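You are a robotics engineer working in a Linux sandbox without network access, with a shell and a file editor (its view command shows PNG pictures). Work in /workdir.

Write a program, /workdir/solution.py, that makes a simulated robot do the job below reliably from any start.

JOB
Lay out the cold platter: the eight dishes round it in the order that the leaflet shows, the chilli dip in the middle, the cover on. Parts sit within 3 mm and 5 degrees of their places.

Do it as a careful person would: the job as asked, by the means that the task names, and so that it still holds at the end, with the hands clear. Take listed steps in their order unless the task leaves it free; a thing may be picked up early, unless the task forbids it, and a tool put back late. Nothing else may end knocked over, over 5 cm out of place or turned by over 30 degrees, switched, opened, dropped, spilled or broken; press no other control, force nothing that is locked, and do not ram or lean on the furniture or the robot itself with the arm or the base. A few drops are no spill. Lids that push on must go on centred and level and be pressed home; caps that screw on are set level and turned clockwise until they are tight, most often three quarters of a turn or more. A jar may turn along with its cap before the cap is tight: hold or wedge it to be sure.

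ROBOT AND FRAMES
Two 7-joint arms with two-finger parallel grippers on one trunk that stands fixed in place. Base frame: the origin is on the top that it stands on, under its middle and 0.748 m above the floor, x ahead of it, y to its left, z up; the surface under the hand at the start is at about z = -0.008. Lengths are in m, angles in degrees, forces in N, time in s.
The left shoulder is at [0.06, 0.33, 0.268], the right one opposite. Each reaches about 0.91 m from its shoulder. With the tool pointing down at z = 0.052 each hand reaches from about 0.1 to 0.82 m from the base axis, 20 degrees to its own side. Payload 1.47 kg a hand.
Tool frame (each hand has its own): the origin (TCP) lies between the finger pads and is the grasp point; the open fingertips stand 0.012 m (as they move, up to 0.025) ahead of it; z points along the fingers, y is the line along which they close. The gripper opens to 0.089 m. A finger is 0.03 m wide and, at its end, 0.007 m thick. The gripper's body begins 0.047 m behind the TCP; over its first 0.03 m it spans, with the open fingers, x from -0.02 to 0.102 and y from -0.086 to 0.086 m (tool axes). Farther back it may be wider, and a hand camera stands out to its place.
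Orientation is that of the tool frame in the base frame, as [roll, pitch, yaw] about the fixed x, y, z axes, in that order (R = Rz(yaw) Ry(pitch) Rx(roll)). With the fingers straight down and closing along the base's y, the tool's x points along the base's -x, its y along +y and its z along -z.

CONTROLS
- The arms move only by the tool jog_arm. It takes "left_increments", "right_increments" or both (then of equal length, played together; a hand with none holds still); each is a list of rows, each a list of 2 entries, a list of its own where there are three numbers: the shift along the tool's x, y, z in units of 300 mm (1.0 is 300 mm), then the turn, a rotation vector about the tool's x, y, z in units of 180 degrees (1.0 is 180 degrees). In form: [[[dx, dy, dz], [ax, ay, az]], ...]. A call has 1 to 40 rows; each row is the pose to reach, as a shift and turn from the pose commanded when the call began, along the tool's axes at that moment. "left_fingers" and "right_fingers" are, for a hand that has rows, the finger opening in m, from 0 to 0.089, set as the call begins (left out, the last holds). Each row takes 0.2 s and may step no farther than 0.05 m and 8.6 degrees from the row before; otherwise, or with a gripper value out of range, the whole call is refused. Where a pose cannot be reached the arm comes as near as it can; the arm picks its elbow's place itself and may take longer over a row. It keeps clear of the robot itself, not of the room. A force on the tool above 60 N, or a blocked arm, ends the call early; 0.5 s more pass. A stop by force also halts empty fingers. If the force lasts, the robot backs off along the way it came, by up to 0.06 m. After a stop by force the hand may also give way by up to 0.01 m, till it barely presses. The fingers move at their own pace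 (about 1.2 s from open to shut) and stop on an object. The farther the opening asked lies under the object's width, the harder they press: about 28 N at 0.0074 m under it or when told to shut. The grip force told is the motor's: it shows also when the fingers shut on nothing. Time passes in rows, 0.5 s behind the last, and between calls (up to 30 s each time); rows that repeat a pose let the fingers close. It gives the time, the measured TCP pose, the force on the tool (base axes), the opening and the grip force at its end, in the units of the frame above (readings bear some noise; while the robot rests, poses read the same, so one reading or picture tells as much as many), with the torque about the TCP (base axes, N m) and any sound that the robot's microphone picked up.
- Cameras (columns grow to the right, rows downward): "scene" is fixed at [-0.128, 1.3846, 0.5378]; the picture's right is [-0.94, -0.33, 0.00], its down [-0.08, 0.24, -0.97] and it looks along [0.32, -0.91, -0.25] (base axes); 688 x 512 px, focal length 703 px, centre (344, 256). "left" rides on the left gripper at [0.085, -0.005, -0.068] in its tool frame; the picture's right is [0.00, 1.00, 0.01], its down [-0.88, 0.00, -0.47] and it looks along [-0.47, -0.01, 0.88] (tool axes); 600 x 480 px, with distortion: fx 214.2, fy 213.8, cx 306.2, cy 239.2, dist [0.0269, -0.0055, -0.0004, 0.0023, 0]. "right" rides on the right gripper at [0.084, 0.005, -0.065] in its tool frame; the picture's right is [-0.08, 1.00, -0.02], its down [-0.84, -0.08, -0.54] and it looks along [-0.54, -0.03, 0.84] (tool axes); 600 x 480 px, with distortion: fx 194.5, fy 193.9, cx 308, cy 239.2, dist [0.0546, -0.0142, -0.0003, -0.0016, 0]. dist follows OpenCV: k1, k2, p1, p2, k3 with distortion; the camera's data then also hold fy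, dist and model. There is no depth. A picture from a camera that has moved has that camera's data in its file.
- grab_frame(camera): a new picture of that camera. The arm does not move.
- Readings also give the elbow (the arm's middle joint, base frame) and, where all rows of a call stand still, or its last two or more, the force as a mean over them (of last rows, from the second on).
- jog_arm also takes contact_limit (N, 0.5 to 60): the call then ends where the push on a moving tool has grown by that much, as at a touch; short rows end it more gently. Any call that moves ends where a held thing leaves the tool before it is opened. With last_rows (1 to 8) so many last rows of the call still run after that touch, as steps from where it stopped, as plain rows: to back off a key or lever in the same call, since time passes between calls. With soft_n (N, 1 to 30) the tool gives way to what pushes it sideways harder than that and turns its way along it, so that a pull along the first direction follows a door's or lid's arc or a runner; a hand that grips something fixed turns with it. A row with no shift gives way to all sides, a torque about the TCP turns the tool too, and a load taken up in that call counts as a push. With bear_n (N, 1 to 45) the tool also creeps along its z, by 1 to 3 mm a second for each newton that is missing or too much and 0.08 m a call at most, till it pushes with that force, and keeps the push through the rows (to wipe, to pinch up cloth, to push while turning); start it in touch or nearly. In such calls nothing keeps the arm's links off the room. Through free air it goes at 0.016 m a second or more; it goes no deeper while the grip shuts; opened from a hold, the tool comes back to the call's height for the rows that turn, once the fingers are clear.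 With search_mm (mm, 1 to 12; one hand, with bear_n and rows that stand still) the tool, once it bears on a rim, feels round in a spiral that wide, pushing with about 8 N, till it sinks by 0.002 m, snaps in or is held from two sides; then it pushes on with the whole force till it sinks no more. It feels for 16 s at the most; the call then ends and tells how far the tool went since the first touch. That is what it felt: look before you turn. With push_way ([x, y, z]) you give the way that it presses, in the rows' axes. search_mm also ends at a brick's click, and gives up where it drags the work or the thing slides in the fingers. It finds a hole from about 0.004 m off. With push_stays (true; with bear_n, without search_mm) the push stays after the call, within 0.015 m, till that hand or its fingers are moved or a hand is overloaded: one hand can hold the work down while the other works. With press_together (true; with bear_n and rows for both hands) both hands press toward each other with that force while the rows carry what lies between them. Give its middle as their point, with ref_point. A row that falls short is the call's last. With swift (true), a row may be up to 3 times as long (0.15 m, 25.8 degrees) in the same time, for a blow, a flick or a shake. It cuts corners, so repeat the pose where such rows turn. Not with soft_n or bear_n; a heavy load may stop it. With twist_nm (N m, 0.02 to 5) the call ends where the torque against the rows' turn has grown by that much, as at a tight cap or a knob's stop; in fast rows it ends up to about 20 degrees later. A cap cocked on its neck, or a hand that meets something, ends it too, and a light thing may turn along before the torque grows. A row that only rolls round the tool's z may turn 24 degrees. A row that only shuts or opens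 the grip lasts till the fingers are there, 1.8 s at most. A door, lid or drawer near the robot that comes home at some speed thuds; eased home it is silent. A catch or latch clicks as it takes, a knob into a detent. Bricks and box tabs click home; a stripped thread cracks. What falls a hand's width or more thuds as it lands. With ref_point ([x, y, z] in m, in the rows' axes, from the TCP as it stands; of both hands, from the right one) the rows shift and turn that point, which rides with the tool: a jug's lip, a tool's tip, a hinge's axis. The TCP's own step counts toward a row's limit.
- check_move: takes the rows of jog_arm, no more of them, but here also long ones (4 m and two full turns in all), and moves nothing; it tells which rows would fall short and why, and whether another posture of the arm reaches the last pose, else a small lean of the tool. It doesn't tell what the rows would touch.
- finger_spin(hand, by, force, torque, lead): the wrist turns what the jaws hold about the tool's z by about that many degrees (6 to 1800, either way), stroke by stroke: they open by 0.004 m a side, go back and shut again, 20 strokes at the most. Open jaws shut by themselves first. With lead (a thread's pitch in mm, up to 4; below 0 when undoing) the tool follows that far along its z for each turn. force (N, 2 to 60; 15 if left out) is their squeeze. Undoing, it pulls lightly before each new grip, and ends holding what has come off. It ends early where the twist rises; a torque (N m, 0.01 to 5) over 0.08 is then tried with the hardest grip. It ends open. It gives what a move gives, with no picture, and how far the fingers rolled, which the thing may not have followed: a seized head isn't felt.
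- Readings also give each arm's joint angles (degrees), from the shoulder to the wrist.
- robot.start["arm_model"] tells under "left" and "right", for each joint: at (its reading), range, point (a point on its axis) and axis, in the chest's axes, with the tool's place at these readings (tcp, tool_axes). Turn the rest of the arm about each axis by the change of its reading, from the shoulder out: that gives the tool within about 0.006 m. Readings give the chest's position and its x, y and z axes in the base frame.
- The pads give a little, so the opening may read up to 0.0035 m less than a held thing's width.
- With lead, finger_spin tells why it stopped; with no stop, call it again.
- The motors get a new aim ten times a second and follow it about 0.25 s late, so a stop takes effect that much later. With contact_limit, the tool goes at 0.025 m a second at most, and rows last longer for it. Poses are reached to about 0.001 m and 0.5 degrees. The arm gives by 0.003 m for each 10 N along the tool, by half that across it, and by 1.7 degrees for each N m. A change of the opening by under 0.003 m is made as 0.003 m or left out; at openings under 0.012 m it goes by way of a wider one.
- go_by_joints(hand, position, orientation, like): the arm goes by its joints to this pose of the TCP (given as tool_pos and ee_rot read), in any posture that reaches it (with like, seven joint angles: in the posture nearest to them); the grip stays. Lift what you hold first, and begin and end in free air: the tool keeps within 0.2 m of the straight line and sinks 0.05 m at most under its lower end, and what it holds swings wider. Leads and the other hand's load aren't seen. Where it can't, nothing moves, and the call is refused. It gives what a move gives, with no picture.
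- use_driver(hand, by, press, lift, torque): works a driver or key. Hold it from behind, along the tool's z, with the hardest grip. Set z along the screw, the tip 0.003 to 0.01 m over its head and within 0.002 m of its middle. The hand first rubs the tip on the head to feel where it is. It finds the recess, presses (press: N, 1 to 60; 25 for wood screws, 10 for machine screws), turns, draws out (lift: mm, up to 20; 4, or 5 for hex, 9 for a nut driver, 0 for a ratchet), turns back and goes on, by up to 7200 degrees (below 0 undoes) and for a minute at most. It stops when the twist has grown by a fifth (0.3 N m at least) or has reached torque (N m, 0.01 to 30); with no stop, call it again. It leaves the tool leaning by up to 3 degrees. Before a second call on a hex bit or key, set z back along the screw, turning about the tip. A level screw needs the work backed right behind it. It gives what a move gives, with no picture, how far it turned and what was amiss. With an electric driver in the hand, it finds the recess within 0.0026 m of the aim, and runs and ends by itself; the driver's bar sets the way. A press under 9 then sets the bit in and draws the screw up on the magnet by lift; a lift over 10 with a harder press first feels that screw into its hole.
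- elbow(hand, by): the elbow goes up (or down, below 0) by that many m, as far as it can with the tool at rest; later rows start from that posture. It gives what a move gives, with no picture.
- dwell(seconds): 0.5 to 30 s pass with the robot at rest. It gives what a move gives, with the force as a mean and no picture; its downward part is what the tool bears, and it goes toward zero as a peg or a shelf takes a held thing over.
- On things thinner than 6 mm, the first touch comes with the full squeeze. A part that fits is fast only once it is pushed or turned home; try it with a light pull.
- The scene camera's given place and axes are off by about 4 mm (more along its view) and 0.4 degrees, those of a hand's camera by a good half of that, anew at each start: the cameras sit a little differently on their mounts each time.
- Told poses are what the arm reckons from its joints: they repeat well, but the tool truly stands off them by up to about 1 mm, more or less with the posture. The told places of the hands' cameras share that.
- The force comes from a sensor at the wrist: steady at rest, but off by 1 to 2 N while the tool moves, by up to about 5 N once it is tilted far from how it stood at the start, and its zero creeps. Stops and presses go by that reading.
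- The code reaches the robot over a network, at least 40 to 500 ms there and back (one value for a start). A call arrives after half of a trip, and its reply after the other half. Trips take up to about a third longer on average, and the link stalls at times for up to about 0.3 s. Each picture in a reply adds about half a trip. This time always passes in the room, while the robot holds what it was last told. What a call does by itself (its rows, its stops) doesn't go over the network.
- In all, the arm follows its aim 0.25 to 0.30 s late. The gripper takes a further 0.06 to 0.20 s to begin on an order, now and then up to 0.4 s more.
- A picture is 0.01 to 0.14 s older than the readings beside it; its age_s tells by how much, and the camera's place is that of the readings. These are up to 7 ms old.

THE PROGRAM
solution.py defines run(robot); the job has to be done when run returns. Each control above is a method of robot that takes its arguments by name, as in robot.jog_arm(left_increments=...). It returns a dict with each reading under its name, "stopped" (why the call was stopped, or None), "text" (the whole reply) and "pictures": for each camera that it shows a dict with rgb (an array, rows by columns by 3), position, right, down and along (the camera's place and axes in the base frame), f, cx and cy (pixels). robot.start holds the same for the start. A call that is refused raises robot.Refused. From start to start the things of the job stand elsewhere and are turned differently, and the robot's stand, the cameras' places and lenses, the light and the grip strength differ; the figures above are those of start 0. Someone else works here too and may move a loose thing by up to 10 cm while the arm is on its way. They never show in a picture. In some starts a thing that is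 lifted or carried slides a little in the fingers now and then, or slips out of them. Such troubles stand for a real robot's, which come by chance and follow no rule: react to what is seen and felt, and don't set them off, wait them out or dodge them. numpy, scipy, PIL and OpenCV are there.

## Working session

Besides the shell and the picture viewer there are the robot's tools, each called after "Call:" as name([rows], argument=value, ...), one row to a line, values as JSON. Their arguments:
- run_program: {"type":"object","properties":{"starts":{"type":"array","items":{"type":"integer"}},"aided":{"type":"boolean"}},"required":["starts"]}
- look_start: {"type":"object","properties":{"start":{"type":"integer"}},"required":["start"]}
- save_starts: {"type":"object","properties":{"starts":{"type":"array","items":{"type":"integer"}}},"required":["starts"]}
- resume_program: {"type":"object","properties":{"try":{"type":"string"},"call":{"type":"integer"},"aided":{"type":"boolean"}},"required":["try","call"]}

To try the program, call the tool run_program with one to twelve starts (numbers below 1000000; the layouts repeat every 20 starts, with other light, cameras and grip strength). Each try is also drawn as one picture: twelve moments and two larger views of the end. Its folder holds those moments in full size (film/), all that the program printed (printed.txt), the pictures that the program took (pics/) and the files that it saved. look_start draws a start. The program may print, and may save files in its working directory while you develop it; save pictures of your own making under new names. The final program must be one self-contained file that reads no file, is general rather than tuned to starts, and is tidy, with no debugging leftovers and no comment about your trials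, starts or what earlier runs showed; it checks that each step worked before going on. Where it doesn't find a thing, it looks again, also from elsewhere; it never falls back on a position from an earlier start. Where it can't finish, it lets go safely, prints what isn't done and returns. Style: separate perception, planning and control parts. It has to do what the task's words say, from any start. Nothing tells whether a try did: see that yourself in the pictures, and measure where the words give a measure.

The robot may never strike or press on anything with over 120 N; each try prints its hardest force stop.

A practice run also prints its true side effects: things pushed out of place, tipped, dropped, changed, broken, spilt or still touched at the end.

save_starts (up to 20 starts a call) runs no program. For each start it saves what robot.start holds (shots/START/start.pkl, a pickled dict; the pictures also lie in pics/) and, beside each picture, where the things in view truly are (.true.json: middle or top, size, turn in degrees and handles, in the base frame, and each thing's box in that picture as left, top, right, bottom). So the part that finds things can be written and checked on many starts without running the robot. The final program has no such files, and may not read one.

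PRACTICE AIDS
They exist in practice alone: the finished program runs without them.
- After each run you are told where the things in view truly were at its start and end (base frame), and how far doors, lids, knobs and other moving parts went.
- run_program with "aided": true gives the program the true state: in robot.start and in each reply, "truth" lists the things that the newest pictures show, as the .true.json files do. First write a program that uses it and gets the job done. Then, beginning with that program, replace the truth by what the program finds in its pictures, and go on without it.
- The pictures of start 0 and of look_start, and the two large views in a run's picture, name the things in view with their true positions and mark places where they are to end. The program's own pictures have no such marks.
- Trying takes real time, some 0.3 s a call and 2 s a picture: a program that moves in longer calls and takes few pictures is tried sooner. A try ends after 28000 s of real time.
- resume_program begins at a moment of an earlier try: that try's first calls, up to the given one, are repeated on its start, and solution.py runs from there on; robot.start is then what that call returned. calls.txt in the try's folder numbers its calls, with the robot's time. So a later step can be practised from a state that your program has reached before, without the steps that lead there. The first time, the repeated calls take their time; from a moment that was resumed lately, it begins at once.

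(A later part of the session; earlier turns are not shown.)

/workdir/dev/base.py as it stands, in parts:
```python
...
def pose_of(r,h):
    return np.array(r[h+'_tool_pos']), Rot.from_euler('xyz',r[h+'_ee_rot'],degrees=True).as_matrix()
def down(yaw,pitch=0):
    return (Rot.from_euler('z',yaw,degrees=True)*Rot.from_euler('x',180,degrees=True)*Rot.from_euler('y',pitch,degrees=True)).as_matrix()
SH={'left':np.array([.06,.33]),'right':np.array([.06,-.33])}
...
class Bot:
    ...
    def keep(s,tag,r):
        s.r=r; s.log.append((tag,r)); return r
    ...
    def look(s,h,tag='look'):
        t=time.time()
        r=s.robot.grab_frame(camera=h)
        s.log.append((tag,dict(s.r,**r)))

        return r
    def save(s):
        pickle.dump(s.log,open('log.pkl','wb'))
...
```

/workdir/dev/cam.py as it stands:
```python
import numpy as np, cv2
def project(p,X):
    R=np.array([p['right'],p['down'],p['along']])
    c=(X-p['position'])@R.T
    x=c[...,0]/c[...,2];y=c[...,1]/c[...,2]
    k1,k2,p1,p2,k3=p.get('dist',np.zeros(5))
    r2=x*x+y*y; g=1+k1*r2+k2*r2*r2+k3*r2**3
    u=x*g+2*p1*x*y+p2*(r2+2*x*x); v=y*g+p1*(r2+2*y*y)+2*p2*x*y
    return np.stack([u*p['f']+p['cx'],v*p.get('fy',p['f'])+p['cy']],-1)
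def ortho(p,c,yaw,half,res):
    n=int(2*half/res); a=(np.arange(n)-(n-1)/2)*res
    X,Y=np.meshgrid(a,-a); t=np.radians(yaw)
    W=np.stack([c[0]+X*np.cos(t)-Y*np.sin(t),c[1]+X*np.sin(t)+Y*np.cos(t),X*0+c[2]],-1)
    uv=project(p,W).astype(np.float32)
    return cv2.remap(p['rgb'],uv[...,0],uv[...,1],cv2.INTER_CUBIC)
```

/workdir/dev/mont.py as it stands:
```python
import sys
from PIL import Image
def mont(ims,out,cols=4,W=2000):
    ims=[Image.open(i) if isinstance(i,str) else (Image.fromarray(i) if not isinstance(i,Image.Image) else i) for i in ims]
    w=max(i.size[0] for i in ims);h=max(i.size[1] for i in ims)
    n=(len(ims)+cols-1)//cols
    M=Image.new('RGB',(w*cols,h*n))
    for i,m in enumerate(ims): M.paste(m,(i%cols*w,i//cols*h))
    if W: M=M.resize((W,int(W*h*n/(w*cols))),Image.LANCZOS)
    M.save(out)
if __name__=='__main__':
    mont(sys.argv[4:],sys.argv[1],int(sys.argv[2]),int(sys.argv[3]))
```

View /workdir/runs/005_start5/film.png

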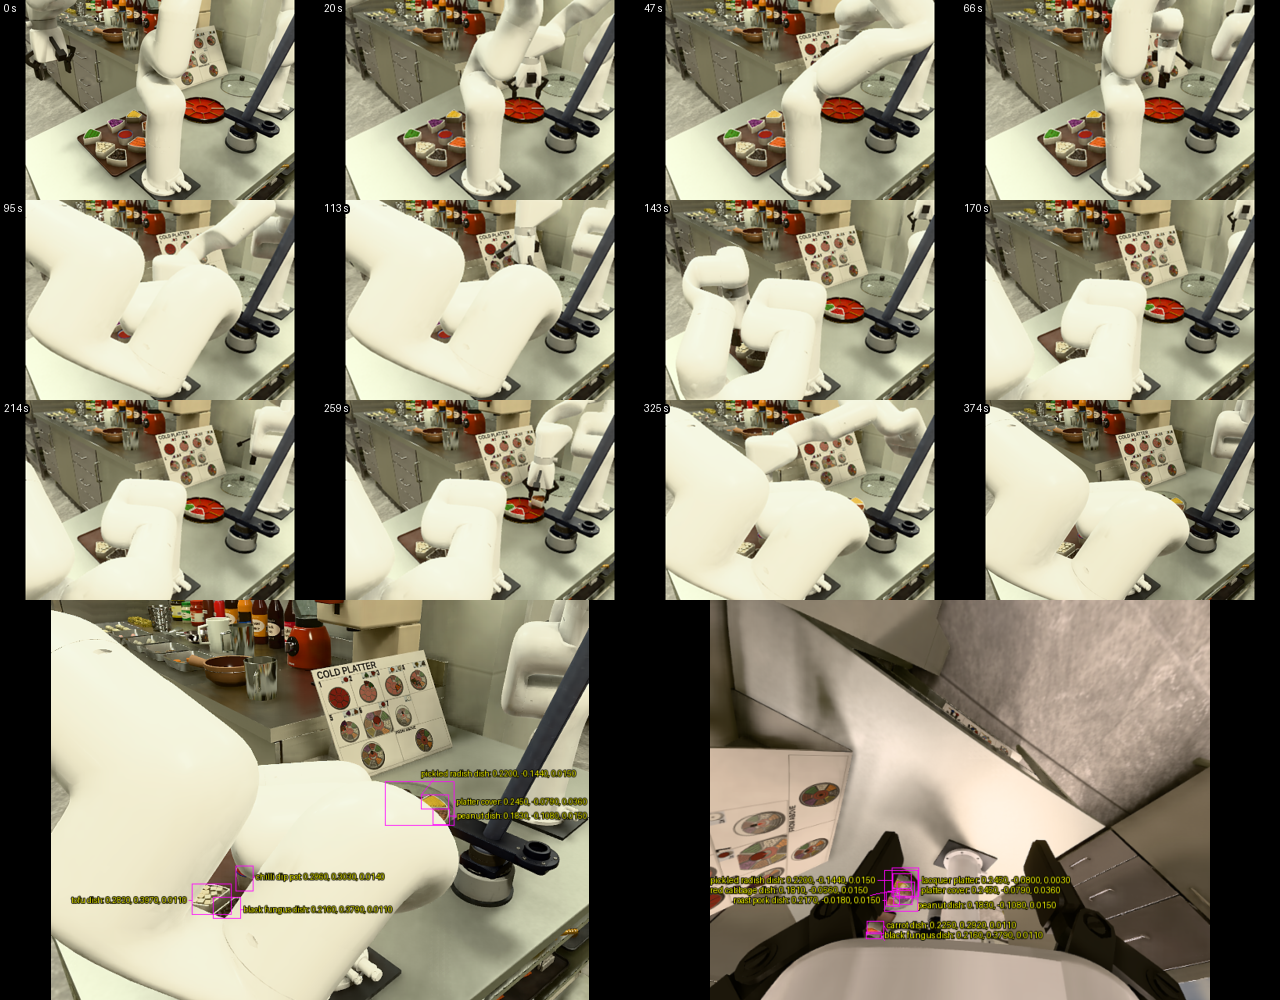

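Call:
save_starts(starts=[20,25,45,26,46,38,27,500005,500011,777773])

```text
shots/20: start.pkl, pics/000_scene.true.json, pics/000_right.true.json, pics/000_left.true.json
shots/25: start.pkl, pics/000_scene.true.json, pics/000_right.true.json, pics/000_left.true.json
shots/45: start.pkl, pics/000_scene.true.json, pics/000_right.true.json, pics/000_left.true.json
shots/26: start.pkl, pics/000_scene.true.json, pics/000_right.true.json, pics/000_left.true.json
shots/46: start.pkl, pics/000_scene.true.json, pics/000_right.true.json, pics/000_left.true.json
shots/38: start.pkl, pics/000_scene.true.json, pics/000_right.true.json, pics/000_left.true.json
shots/27: start.pkl, pics/000_scene.true.json, pics/000_right.true.json, pics/000_left.true.json
shots/500005: start.pkl, pics/000_scene.true.json, pics/000_right.true.json, pics/000_left.true.json
shots/500011: start.pkl, pics/000_scene.true.json, pics/000_right.true.json, pics/000_left.true.json
shots/777773: start.pkl, pics/000_scene.true.json, pics/000_right.true.json, pics/000_left.true.json
```

```bash
cd /workdir; cat > dev/layouts.py <<'E'
import json,pickle,numpy as np,os
def load(s):
    th={}
    for c in ['scene','left','right']:
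        for t in json.load(open(f'/workdir/shots/{s}/pics/000_{c}.true.json'))['things']: th[t['name']]=t
    return th
def outline(t):
    if 'pot' in t['name']:
        a=np.linspace(0,6.283,120); P=np.c_[np.cos(a),np.sin(a)]*t['size'][0]/2
    else:
        s=t['size'][0]/.07
        a=np.linspace(-.355,.355,50); arc=np.c_[np.sin(a)*.0985,np.cos(a)*.0985-.07]
        P=np.vstack([arc,np.linspace(arc[-1],[.015,-.0283],40),np.linspace([.015,-.0283],[-.015,-.0283],20),np.linspace([-.015,-.0283],arc[0],40)])*s
    y=np.radians(t['yaw']); return P@np.array([[np.cos(y),np.sin(y)],[-np.sin(y),np.cos(y)]])+t['centre'][:2]
ORDER=['roast pork dish','cucumber dish','tofu dish','carrot dish','black fungus dish','pickled radish dish','peanut dish','red cabbage dish','chilli dip pot']
if __name__=='__main__':
  for s in sorted(map(int,os.listdir('/workdir/shots')),key=lambda s:(s%20,s)):
    th=load(s); D=[th[n] for n in ORDER if n in th]
    r=sorted(round(np.hypot(d['centre'][0]-.06,d['centre'][1]-.33)*1000) for d in D)
    gaps=[]
    for i,d in enumerate(D[:-1]):
        y=np.radians(d['yaw']); Q=(np.vstack([outline(e) for e in D[i+1:]])-d['centre'][:2])@np.array([[np.cos(y),-np.sin(y)],[np.sin(y),np.cos(y)]])
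        m=abs(Q[:,0])<.016
        gaps.append(round(min(99,(abs(Q[m,1]).min()-d['size'][1]/2)*1000)) if m.any() else 99)
    print(s,th['lacquer platter']['centre'][:2],th['lacquer platter']['size'][0],th['lacquer platter']['yaw'],th.get('brown tray',{}).get('centre'),r[:3],gaps)
E
python3 dev/layouts.py; python3 -c "
import sys; sys.path.insert(0,'dev')
from mont import *; import json
ims=[]
for s in [20,25,45,26,46,38,27,500005,500011,777773]:
    t=[t for t in json.load(open(f'shots/{s}/pics/000_scene.true.json'))['things'] if 'leaflet' in t['name']]
    if t and 'box' in t[0]: ims.append(Image.open(f'shots/{s}/pics/000_scene.png').crop(t[0]['box']).resize((300,300),Image.LANCZOS))
mont(ims,'/tmp/m.png',5,0)"
```

```text
0 [0.315, -0.247] 0.23 -90.0 [0.357, 0.042, -0.002] [292, 345, 357] [14, 71, 22, 99, 29, 49, 29, 99]
20 [0.315, -0.247] 0.23 -90.0 [0.357, 0.042, -0.002] [292, 345, 357] [14, 71, 22, 99, 29, 49, 29, 99]
1 [0.346, -0.018] 0.216 -106.0 [0.417, 0.263, 0.0] [269, 286, 306] [18, 80, 99, 99, 99, 96, 99, 99]
2 [0.344, -0.104] 0.211 152.0 [0.361, 0.227, 0.004] [212, 259, 293] [28, 83, 19, 99, 99, 22, 72, 99]
3 [0.271, -0.062] 0.224 -91.0 [0.314, 0.234, 0.001] [164, 210, 240] [20, 23, 27, 44, 30, 57, 99, 99]
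4 [0.371, -0.09] 0.232 -99.0 [0.411, 0.249, 0.004] [269, 289, 301] [20, 16, 45, 41, 20, 99, 99, 99]
5 [0.245, -0.08] 0.213 24.0 [0.29, 0.285, 0.0] [164, 168, 228] [65, 85, 42, 48, 99, 99, 47]
25 [0.245, -0.08] 0.213 24.0 [0.29, 0.285, 0.0] [164, 168, 188] [30, 65, 84, 42, 48, 99, 99, 47]
45 [0.245, -0.08] 0.213 24.0 [0.29, 0.285, 0.0] [164, 168, 188] [30, 65, 84, 42, 48, 99, 99, 47]
500005 [0.245, -0.08] 0.213 24.0 [0.29, 0.285, 0.0] [164, 168, 188] [30, 65, 84, 42, 48, 99, 99, 47]
6 [0.379, -0.168] 0.24 1.0 [0.311, 0.222, 0.005] [150, 209, 234] [13, 31, 24, 29, 21, 99, 60, 99]
26 [0.379, -0.168] 0.24 1.0 [0.311, 0.222, 0.005] [150, 209, 234] [13, 31, 24, 29, 21, 99, 60, 99]
46 [0.379, -0.168] 0.24 1.0 [0.311, 0.222, 0.005] [150, 209, 234] [13, 31, 24, 29, 21, 99, 60, 99]
7 [0.3, -0.055] 0.218 -137.0 [0.392, 0.275, 0.002] [255, 267, 282] [45, 24, 22, 18, 99, 21, 99, 99]
27 [0.3, -0.055] 0.218 -137.0 [0.392, 0.275, 0.002] [255, 267, 282] [45, 24, 22, 18, 99, 21, 99, 99]
8 [0.362, -0.182] 0.214 68.0 [0.301, 0.131, -0.004] [186, 253, 264] [30, 28, 50, 99, 42, 99, 99, 99]
9 [0.331, -0.172] 0.232 18.0 [0.358, 0.15, -0.001] [232, 272, 310] [23, 27, 81, 62, 19, 99, 33, 99]
10 [0.31, -0.1] 0.217 2.0 [0.325, 0.247, 0.003] [193, 218, 229] [33, 28, 60, 13, 16, 99, 27, 99]
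11 [0.327, 0.004] 0.239 -87.0 [0.322, 0.304, -0.001] [177, 179, 221] [16, 22, 20, 99, 58, 99, 99, 99]
500011 [0.327, 0.003] 0.239 -87.0 [0.322, 0.304, -0.001] [177, 179, 221] [16, 22, 20, 99, 58, 99, 99, 99]
12 [0.305, -0.284] 0.23 -71.0 [0.364, 0.025, 0.001] [312, 348, 384] [32, 99, 49, 19, 18, 26, 21, 80]
13 [0.371, -0.123] 0.226 -124.0 [0.324, 0.198, 0.006] [174, 220, 270] [15, 16, 99, 31, 99, 88, 99, 39]
777773 [0.371, -0.123] 0.226 -124.0 [0.324, 0.198, 0.006] [174, 220, 270] [15, 16, 99, 31, 99, 88, 99, 39]
14 [0.309, -0.053] 0.216 50.0 [0.388, 0.309, 0.002] [252, 254, 263] [88, 21, 19, 99, 99, 39, 99, 99]
15 [0.34, -0.081] 0.23 -147.0 None [201, 248, 282] [21, 24, 61, 99, 42, 85, 99, 99]
16 [0.332, -0.229] 0.225 -120.0 [0.352, 0.126, 0.005] [235, 281, 314] [15, 99, 21, 17, 99, 99, 14, 99]
17 [0.32, -0.052] 0.222 2.0 [0.389, 0.247, 0.002] [238, 266, 298] [41, 64, 38, 99, 99, 99, 13, 99]
18 [0.372, -0.18] 0.211 157.0 [0.218, 0.129, 0.004] [163, 179, 215] [79, 43, 99, 25, 99, 99, 56, 99]
38 [0.372, -0.18] 0.211 157.0 [0.218, 0.129, 0.004] [163, 179, 215] [79, 43, 99, 25, 99, 99, 56, 99]
19 [0.36, -0.068] 0.222 -129.0 [0.433, 0.256, 0.004] [297, 302, 315] [32, 17, 16, 22, 72, 99, 99, 99]
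```

View /tmp/m.png

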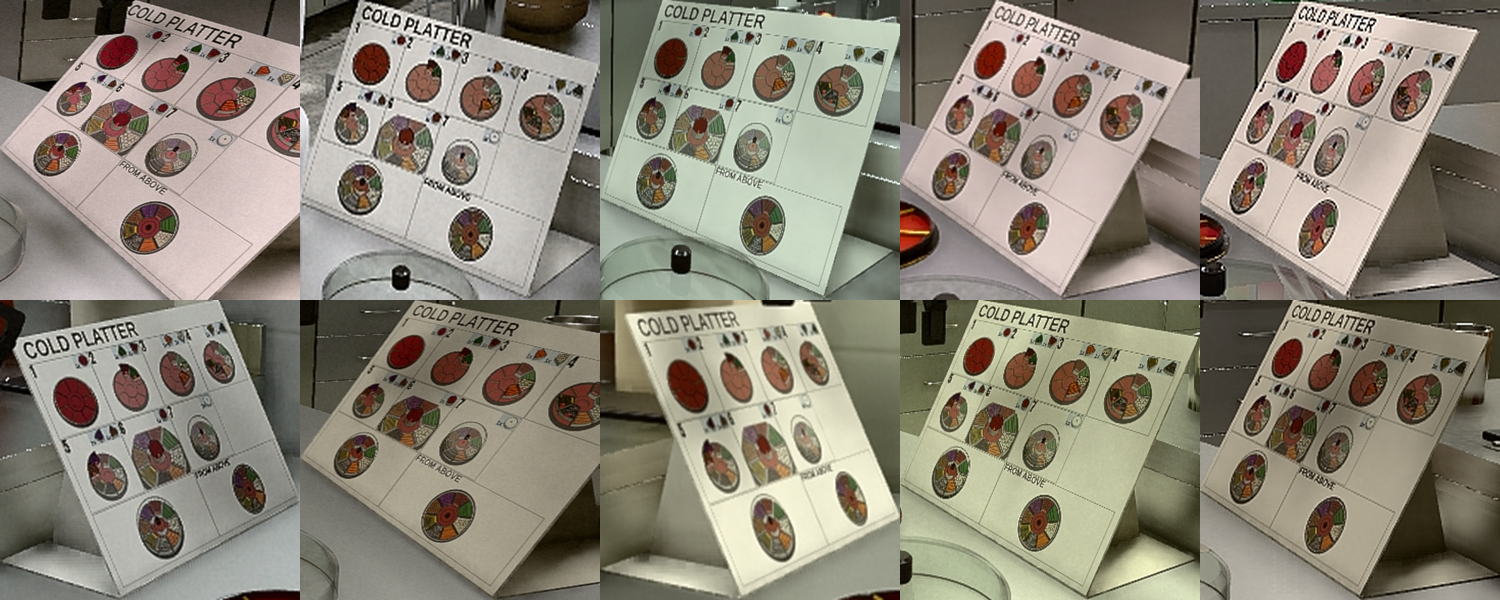

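```bash
cd /workdir; cat dev/base.py > solution.py; cat >> solution.py <<'E'
import re
def unit(a): return np.array([np.cos(np.radians(a)),np.sin(np.radians(a)),0])
def run(robot):
    b=Bot(robot); out=open('out.txt','w')
    def P(*a): print(*a,file=out,flush=True)
    def gj(h,p,yaw,like):
        try:
            r=b.keep('gj',robot.go_by_joints(hand=h,position=list(map(float,p)),orientation=[180,0,yaw],like=like))
            P('gj',h,r[h+'_tool_pos'],r[h+'_joint angles'],r['clock'],r['stopped']); return True
        except robot.Refused as e: P('refused',e)
    def chk(h,poses):
        p0,R0=pose_of(b.r,h)
        rows=[[list(R0.T@(q-p0)/.3),list(Rot.from_matrix(R0.T@R).as_rotvec()/np.pi)] for q,R in poses]
        t=robot.check_move(**{h+'_increments':rows})['text']
        m=re.search(r'short: row (\d+).*?\((.*)\)',t)
        return (int(m.group(1))-1,m.group(2)[:150]) if m else (None,t)
    L=np.r_[SH['left'],0]; Rr=np.r_[SH['right'],0]
    gj('right',Rr+.36*unit(-70)+[0,0,.28],-70,[-70,-20,0,130,0,70,0])
    gj('left',L+.3*unit(-20)+[0,0,.15],-20,[20,-25,0,155,0,50,0]); b.look('scene')
    rs=np.arange(.28,.115,-.01)
    def scan(h,azs,rels,zs):
      for a in azs:
        for z in zs:
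          for rel in rels:
            p0,R0=pose_of(b.r,h)
            i,why=chk(h,[(L+r*unit(a)+[0,0,z],down(a+rel)) for r in rs])
            P(h,'az',a,'z',z,'rel',rel,'fails at',None if i is None else round(rs[i],2),why)
    scan('left',[-20],[0,45,-45,90,-90,135,-135],[.035,.09])
    if gj('left',L+.25*unit(-20)+[0,0,.15],-20+0,[20,10,0,135,170,-50,-170]):
        b.look('scene'); scan('left',[-20],[0,45,-45,90,-90],[.035,.09])
    gj('left',L+.36*unit(80)+[0,0,.28],80,[-80,-20,0,130,0,70,0])
    gj('right',[.3,.1,.15],20,[60,10,0,120,0,50,40]); b.look('scene')
    scan('right',[-70,-40,-15,15],[0,45,-45,90,-90],[.035])
    b.save()
E
```

```text
(no output)
```

Call:
run_program(starts=[16], aided=true)

```text
start 16: the program ran to its end; ended at 26 s after 52 calls; force stops 0; side effects: none; picture: runs/007_start16/film.png
truly, at the start (base frame, m): lacquer platter middle [0.332, -0.229, 0.009], turned -120.0 degrees; roast pork dish middle [0.274, 0.148, 0.017], turned -103.0 degrees; cucumber dish middle [0.273, 0.23, 0.017], turned -174.0 degrees; tofu dish middle [0.263, 0.03, 0.017], turned 90.0 degrees; carrot dish middle [0.354, 0.035, 0.017], turned 21.0 degrees; black fungus dish middle [0.428, 0.007, 0.017], turned -65.0 degrees; pickled radish dish middle [0.424, 0.113, 0.017], turned 60.0 degrees; peanut dish middle [0.437, 0.218, 0.017], turned -128.0 degrees; red cabbage dish middle [0.355, 0.223, 0.017], turned -128.0 degrees; chilli dip pot middle [0.337, 0.108, 0.021], turned -22.0 degrees; platter cover middle [0.23, -0.555, 0.035], turned -65.0 degrees; cold platter leaflet middle [0.604, -0.399, 0.131], turned -93.0 degrees; brown tray middle [0.352, 0.126, 0.005], turned -94.0 degrees; jug middle [0.86, -0.258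, 0.175], turned -88.0 degrees
truly, at the end (base frame, m): lacquer platter middle [0.332, -0.229, 0.009], turned -120.0 degrees; roast pork dish middle [0.274, 0.148, 0.017], turned -103.0 degrees; cucumber dish middle [0.273, 0.23, 0.017], turned -174.0 degrees; tofu dish middle [0.263, 0.03, 0.017], turned 90.0 degrees; carrot dish middle [0.354, 0.035, 0.017], turned 21.0 degrees; black fungus dish middle [0.428, 0.007, 0.017], turned -65.0 degrees; pickled radish dish middle [0.424, 0.113, 0.017], turned 60.0 degrees; peanut dish middle [0.437, 0.218, 0.017], turned -128.0 degrees; red cabbage dish middle [0.355, 0.223, 0.017], turned -128.0 degrees; chilli dip pot middle [0.337, 0.108, 0.021], turned -22.0 degrees; platter cover middle [0.23, -0.555, 0.035], turned -65.0 degrees; brown tray middle [0.352, 0.126, 0.005], turned -94.0 degrees
```

```bash
cd /workdir; D=$(ls -d runs/* | tail -1); sed 's/the arm would meet/meet/; s/another posture of the arm reaches the last pose/OTHER/; s/ degrees//' $D/out.txt | cut -c1-190; python3 dev/mont.py /tmp/m.png 3 1800 $(ls $D/pics/*scene.png | tail -3)
```

```text
gj right [0.1832, -0.6685, 0.2803] [-67.9, -22.8, -1.8, 130.7, -0.7, 72.1, 0.8] 3.9 None
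gj left [0.3419, 0.2273, 0.1496] [18.0, -27.8, 2.0, 156.7, 1.2, 51.3, -0.7] 7.5 None
left az -20 z 0.035 rel 0 fails at 0.17 row 12: joint 4 at its end (1 is at the shoulder); short by 0.01 m and 0.0; no clear posture reaches the last pose from here; it does with the
left az -20 z 0.035 rel 45 fails at 0.17 row 12: joint 4 at its end (1 is at the shoulder); short by 0.01 m and 0.0; no clear posture reaches the last pose from here
left az -20 z 0.035 rel -45 fails at 0.17 row 12: joint 4 at its end (1 is at the shoulder); short by 0.01 m and 0.0; no clear posture reaches the last pose from here
left az -20 z 0.035 rel 90 fails at 0.17 row 12: joint 4 at its end (1 is at the shoulder); short by 0.01 m and 0.0; no clear posture reaches the last pose from here
left az -20 z 0.035 rel -90 fails at 0.17 row 12: joint 4 at its end (1 is at the shoulder); short by 0.01 m and 0.0; no clear posture reaches the last pose from here
left az -20 z 0.035 rel 135 fails at 0.18 row 11: meet the robot's body; short by 0.01 m and 0.0; no clear posture reaches the last pose from here
left az -20 z 0.035 rel -135 fails at 0.17 row 12: joint 4 at its end (1 is at the shoulder); short by 0.01 m and 0.0; no clear posture reaches the last pose from here
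left az -20 z 0.09 rel 0 fails at 0.14 row 15: joint 2, 4 at its end (1 is at the shoulder); short by 0.008 m and 0.0; OTHER
left az -20 z 0.09 rel 45 fails at 0.14 row 15: joint 2, 4 at its end (1 is at the shoulder); short by 0.008 m and 0.0; no clear posture reaches the last pose from here; it does with
left az -20 z 0.09 rel -45 fails at 0.14 row 15: joint 2, 4 at its end (1 is at the shoulder); short by 0.008 m and 0.0; no clear posture reaches the last pose from here; it does with
left az -20 z 0.09 rel 90 fails at 0.15 row 14: meet the robot's body; short by 0.008 m and 0.0; no clear posture reaches the last pose from here
left az -20 z 0.09 rel -90 fails at 0.15 row 14: meet the robot's body; short by 0.008 m and 0.0; no clear posture reaches the last pose from here
left az -20 z 0.09 rel 135 fails at 0.15 row 14: joint 4, 7 at its end (1 is at the shoulder); short by 0.011 m and 0.0; no clear posture reaches the last pose from here; it does with
left az -20 z 0.09 rel -135 fails at 0.14 row 15: joint 2, 4 at its end (1 is at the shoulder); short by 0.008 m and 0.0; no clear posture reaches the last pose from here; it does with
gj left [0.2947, 0.2443, 0.1499] [51.7, -7.9, -29.0, 138.2, 174.9, -48.7, -173.5] 13.9 None
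left az -20 z 0.035 rel 0 fails at 0.12 row 17: meet the robot's body; short by 0.008 m and 0.0; no clear posture reaches the last pose from here; it does with the tool
left az -20 z 0.035 rel 45 fails at 0.12 row 17: meet the robot's body; short by 0.011 m and 0.0; no clear posture reaches the last pose from here
left az -20 z 0.035 rel -45 fails at 0.12 row 17: meet the robot's body; short by 0.01 m and 0.0; no clear posture reaches the last pose from here
left az -20 z 0.035 rel 90 fails at 0.16 row 13: meet the robot's body; short by 0.005 m and 0.0; no clear posture reaches the last pose from here
left az -20 z 0.035 rel -90 fails at 0.28 row 1: joint 6, 7 at its end (1 is at the shoulder); short by 0.017 m and 13.0; no clear posture reaches the last pose from here
left az -20 z 0.09 rel 0 fails at None every row is in reach
left az -20 z 0.09 rel 45 fails at 0.12 row 17: meet the robot's body; short by 0.009 m and 0.0; no clear posture reaches the last pose from here; it does with the tool
left az -20 z 0.09 rel -45 fails at 0.12 row 17: meet the robot's body; short by 0.005 m and 0.0; no clear posture reaches the last pose from here; it does with the tool
left az -20 z 0.09 rel 90 fails at 0.15 row 14: meet the robot's body; short by 0.009 m and 0.0; no clear posture reaches the last pose from here
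left az -20 z 0.09 rel -90 fails at 0.28 row 1: joint 6, 7 at its end (1 is at the shoulder); short by 0.01 m and 13.0; no clear posture reaches the last pose from here
gj left [0.1222, 0.6849, 0.2797] [-75.7, -23.1, -3.8, 131.0, -1.4, 71.8, 1.2] 19.9 None
gj right [0.3001, 0.1004, 0.15] [59.6, 9.4, 1.3, 118.9, -0.3, 51.7, 41.0] 23.7 None
right az -70 z 0.035 rel 0 fails at 0.14 row 15: meet the other arm; short by 0.006 m and 0.0; no clear posture reaches the last pose from here; it does with the tool tu
right az -70 z 0.035 rel 45 fails at 0.14 row 15: meet the other arm; short by 0.008 m and 0.0; no clear posture reaches the last pose from here; it does with the tool tu
right az -70 z 0.035 rel -45 fails at 0.14 row 15: meet the other arm; short by 0.006 m and 0.0; no clear posture reaches the last pose from here; it does with the tool tu
right az -70 z 0.035 rel 90 fails at 0.15 row 14: meet the robot's body; short by 0.004 m and 0.0; no clear posture reaches the last pose from here
right az -70 z 0.035 rel -90 fails at 0.14 row 15: meet the other arm; short by 0.013 m and 0.0; no clear posture reaches the last pose from here
right az -40 z 0.035 rel 0 fails at 0.16 row 13: meet the other arm; short by 0.012 m and 0.0; no clear posture reaches the last pose from here; it does with the tool tu
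right az -40 z 0.035 rel 45 fails at 0.16 row 13: meet the other arm; short by 0.012 m and 0.0; no clear posture reaches the last pose from here
right az -40 z 0.035 rel -45 fails at 0.16 row 13: meet the other arm; short by 0.012 m and 0.0; no clear posture reaches the last pose from here; it does with the tool tu
right az -40 z 0.035 rel 90 fails at 0.16 row 13: meet the other arm; short by 0.012 m and 0.0; no clear posture reaches the last pose from here
right az -40 z 0.035 rel -90 fails at 0.17 row 12: meet the robot's body; short by 0.005 m and 0.0; no clear posture reaches the last pose from here
right az -15 z 0.035 rel 0 fails at 0.18 row 11: meet the other arm; short by 0.006 m and 0.0; no clear posture reaches the last pose from here; it does with the tool tu
right az -15 z 0.035 rel 45 fails at 0.18 row 11: meet the other arm; short by 0.004 m and 0.0; no clear posture reaches the last pose from here
right az -15 z 0.035 rel -45 fails at 0.18 row 11: meet the other arm; short by 0.009 m and 0.0; no clear posture reaches the last pose from here
right az -15 z 0.035 rel 90 fails at 0.17 row 12: meet the other arm; short by 0.012 m and 0.0; no clear posture reaches the last pose from here
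right az -15 z 0.035 rel -90 fails at 0.18 row 11: meet the other arm; short by 0.011 m and 0.0; no clear posture reaches the last pose from here
right az 15 z 0.035 rel 0 fails at 0.28 row 1: the arm is stretched; short by 0.063 m and 1.0; no clear posture reaches the last pose from here; it does with the tool turned by [15.0
right az 15 z 0.035 rel 45 fails at 0.28 row 1: the arm is stretched; short by 0.062 m and 8.0; no clear posture reaches the last pose from here
right az 15 z 0.035 rel -45 fails at 0.28 row 1: the arm is stretched; short by 0.063 m and 9.0; no clear posture reaches the last pose from here
right az 15 z 0.035 rel 90 fails at 0.28 row 1: the arm is stretched; short by 0.062 m and 16.0; no clear posture reaches the last pose from here
right az 15 z 0.035 rel -90 fails at 0.28 row 1: the arm is stretched; short by 0.062 m and 18.0; no clear posture reaches the last pose from here
```

View /tmp/m.png

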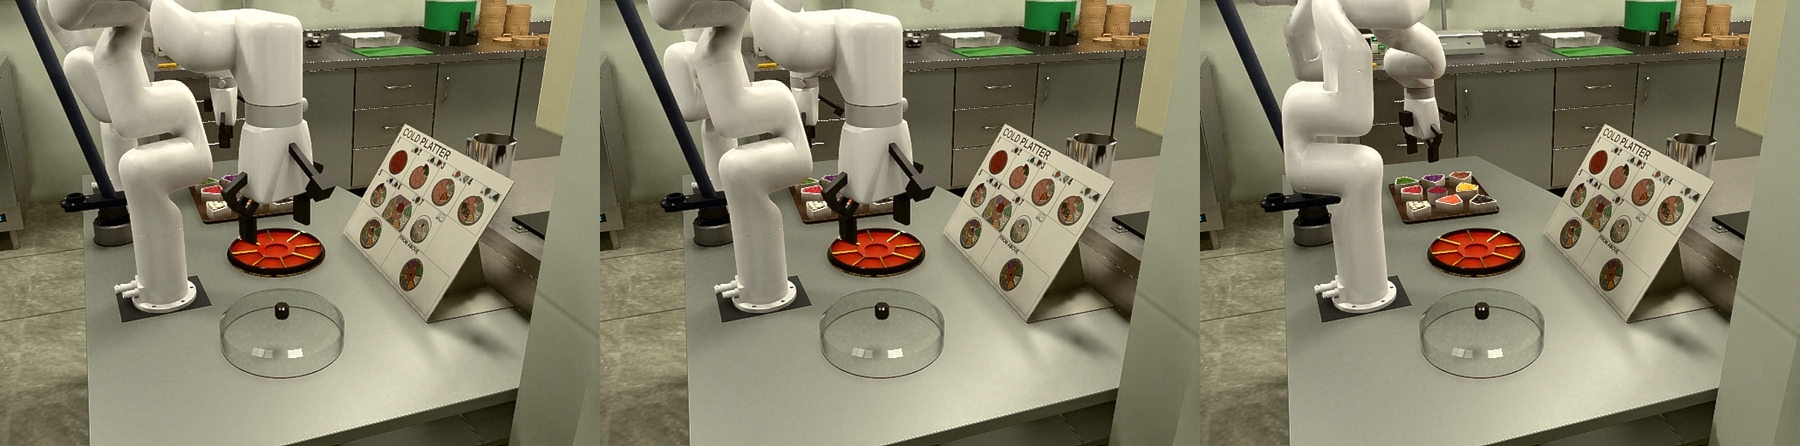

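```bash
cd /workdir; cat > /tmp/a.py <<'E'
import sys; sys.path.insert(0,'dev')
from cam import *; from mont import *; from base import *
def tip(w): return .012+np.sqrt(.055**2-(.035465-(.0889-w)/2)**2)-.042039
def box(x,y,z): return np.array([[a,b,c] for a in x for b in y for c in z])
def hulls(w):
    t=tip(w); H=[]
    for s in (1,-1):
        m=np.array([1,s,1])
        H.append(box((-.016,.016),(w/2,w/2+.007),(t,t-.012))*m)
        H.append(box((-.016,.016),(w/2,w/2+.013),(t-.011,t-.06))*m)
        H.append(np.vstack([box((-.018,.018),(w/2,w/2+.02),(t-.038,)),box((-.018,.018),(w/2-.005,w/2+.04),(t-.065,)),box((-.018,.018),(.0,.07),(-.075,))])*m)
    H.append(box((-.04,.04),(-.06,.06),(-.047,-.06)))
    return H
ims=[]
for d,sel in [('005_start0',[('hover',0),('carry',1),('carry',-1)]),('005_start5',[('hover',0),('carry',1),('carry',-1)]),('005_start12',[('hover',-1),('lost',1),('carry',-1)])]:
    L=pickle.load(open(f'runs/{d}/log.pkl','rb'))
    for tag,i in sel:
        r=[r for t,r in L if t==tag][i]; h,p=list(r['pictures'].items())[0]
        q,R=pose_of(r,h); im=p['rgb'].copy()
        for B in hulls(r[h+'_gripper_width']):
            p2=dict(p); p2['dist']=np.zeros(5) if B[:,2].min()<-.05 else p['dist']
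            uv=project(p2,B@R.T+q); cv2.polylines(im,[cv2.convexHull(np.round(uv).astype(np.int32))],True,(0,255,255),1)
        ims.append(im)
mont(ims,'/tmp/m.png',3,0)
import glob
for s in range(20):
    st=pickle.load(open(f'shots/{s}/start.pkl','rb'))
    o=[]
    for h in SH:
        q,R=pose_of(st,h); p=st['pictures'][h]; a=R.T@p['along']
        o.append((np.round(R.T@(p['position']-q)*1000).tolist(),round(np.degrees(np.arctan2(-a[0],a[2]))),round(p['f']),p['rgb'].shape[:2],np.round(p['dist'][:2],3).tolist()))
    if s<10: print(s,o)
E
python3 /tmp/a.py
```

```text
0 [([85.0, -5.0, -69.0], 28, 214, (480, 600), [0.027, -0.006]), ([83.0, 5.0, -65.0], 33, 194, (480, 600), [0.055, -0.014])]
1 [([89.0, -3.0, -70.0], 35, 254, (480, 600), [0.096, -0.042]), ([83.0, -6.0, -67.0], 27, 258, (480, 600), [0.069, -0.036])]
2 [([90.0, -4.0, -67.0], 34, 219, (480, 600), [0.028, -0.007]), ([90.0, -2.0, -66.0], 33, 252, (480, 600), [0.061, -0.028])]
3 [([82.0, -4.0, -64.0], 32, 213, (480, 600), [0.048, -0.016]), ([94.0, -3.0, -71.0], 26, 213, (480, 600), [0.035, -0.012])]
4 [([82.0, -0.0, -64.0], 29, 212, (480, 600), [0.04, 0.003]), ([91.0, 6.0, -64.0], 26, 213, (480, 600), [0.1, -0.024])]
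5 [([86.0, 5.0, -66.0], 33, 180, (480, 600), [0.093, -0.002]), ([91.0, 1.0, -68.0], 34, 195, (480, 600), [0.086, -0.018])]
6 [([92.0, -3.0, -69.0], 29, 237, (480, 600), [0.047, -0.018]), ([90.0, -5.0, -65.0], 32, 222, (480, 600), [0.076, -0.026])]
7 [([92.0, -1.0, -70.0], 29, 220, (480, 600), [0.034, -0.014]), ([87.0, -2.0, -68.0], 33, 186, (480, 600), [0.036, 0.002])]
8 [([85.0, 1.0, -66.0], 33, 200, (480, 600), [0.076, -0.017]), ([88.0, 2.0, -65.0], 29, 211, (480, 600), [0.08, -0.007])]
9 [([86.0, -6.0, -69.0], 30, 229, (480, 600), [0.052, -0.002]), ([87.0, 2.0, -67.0], 35, 273, (480, 600), [0.052, -0.035])]
```

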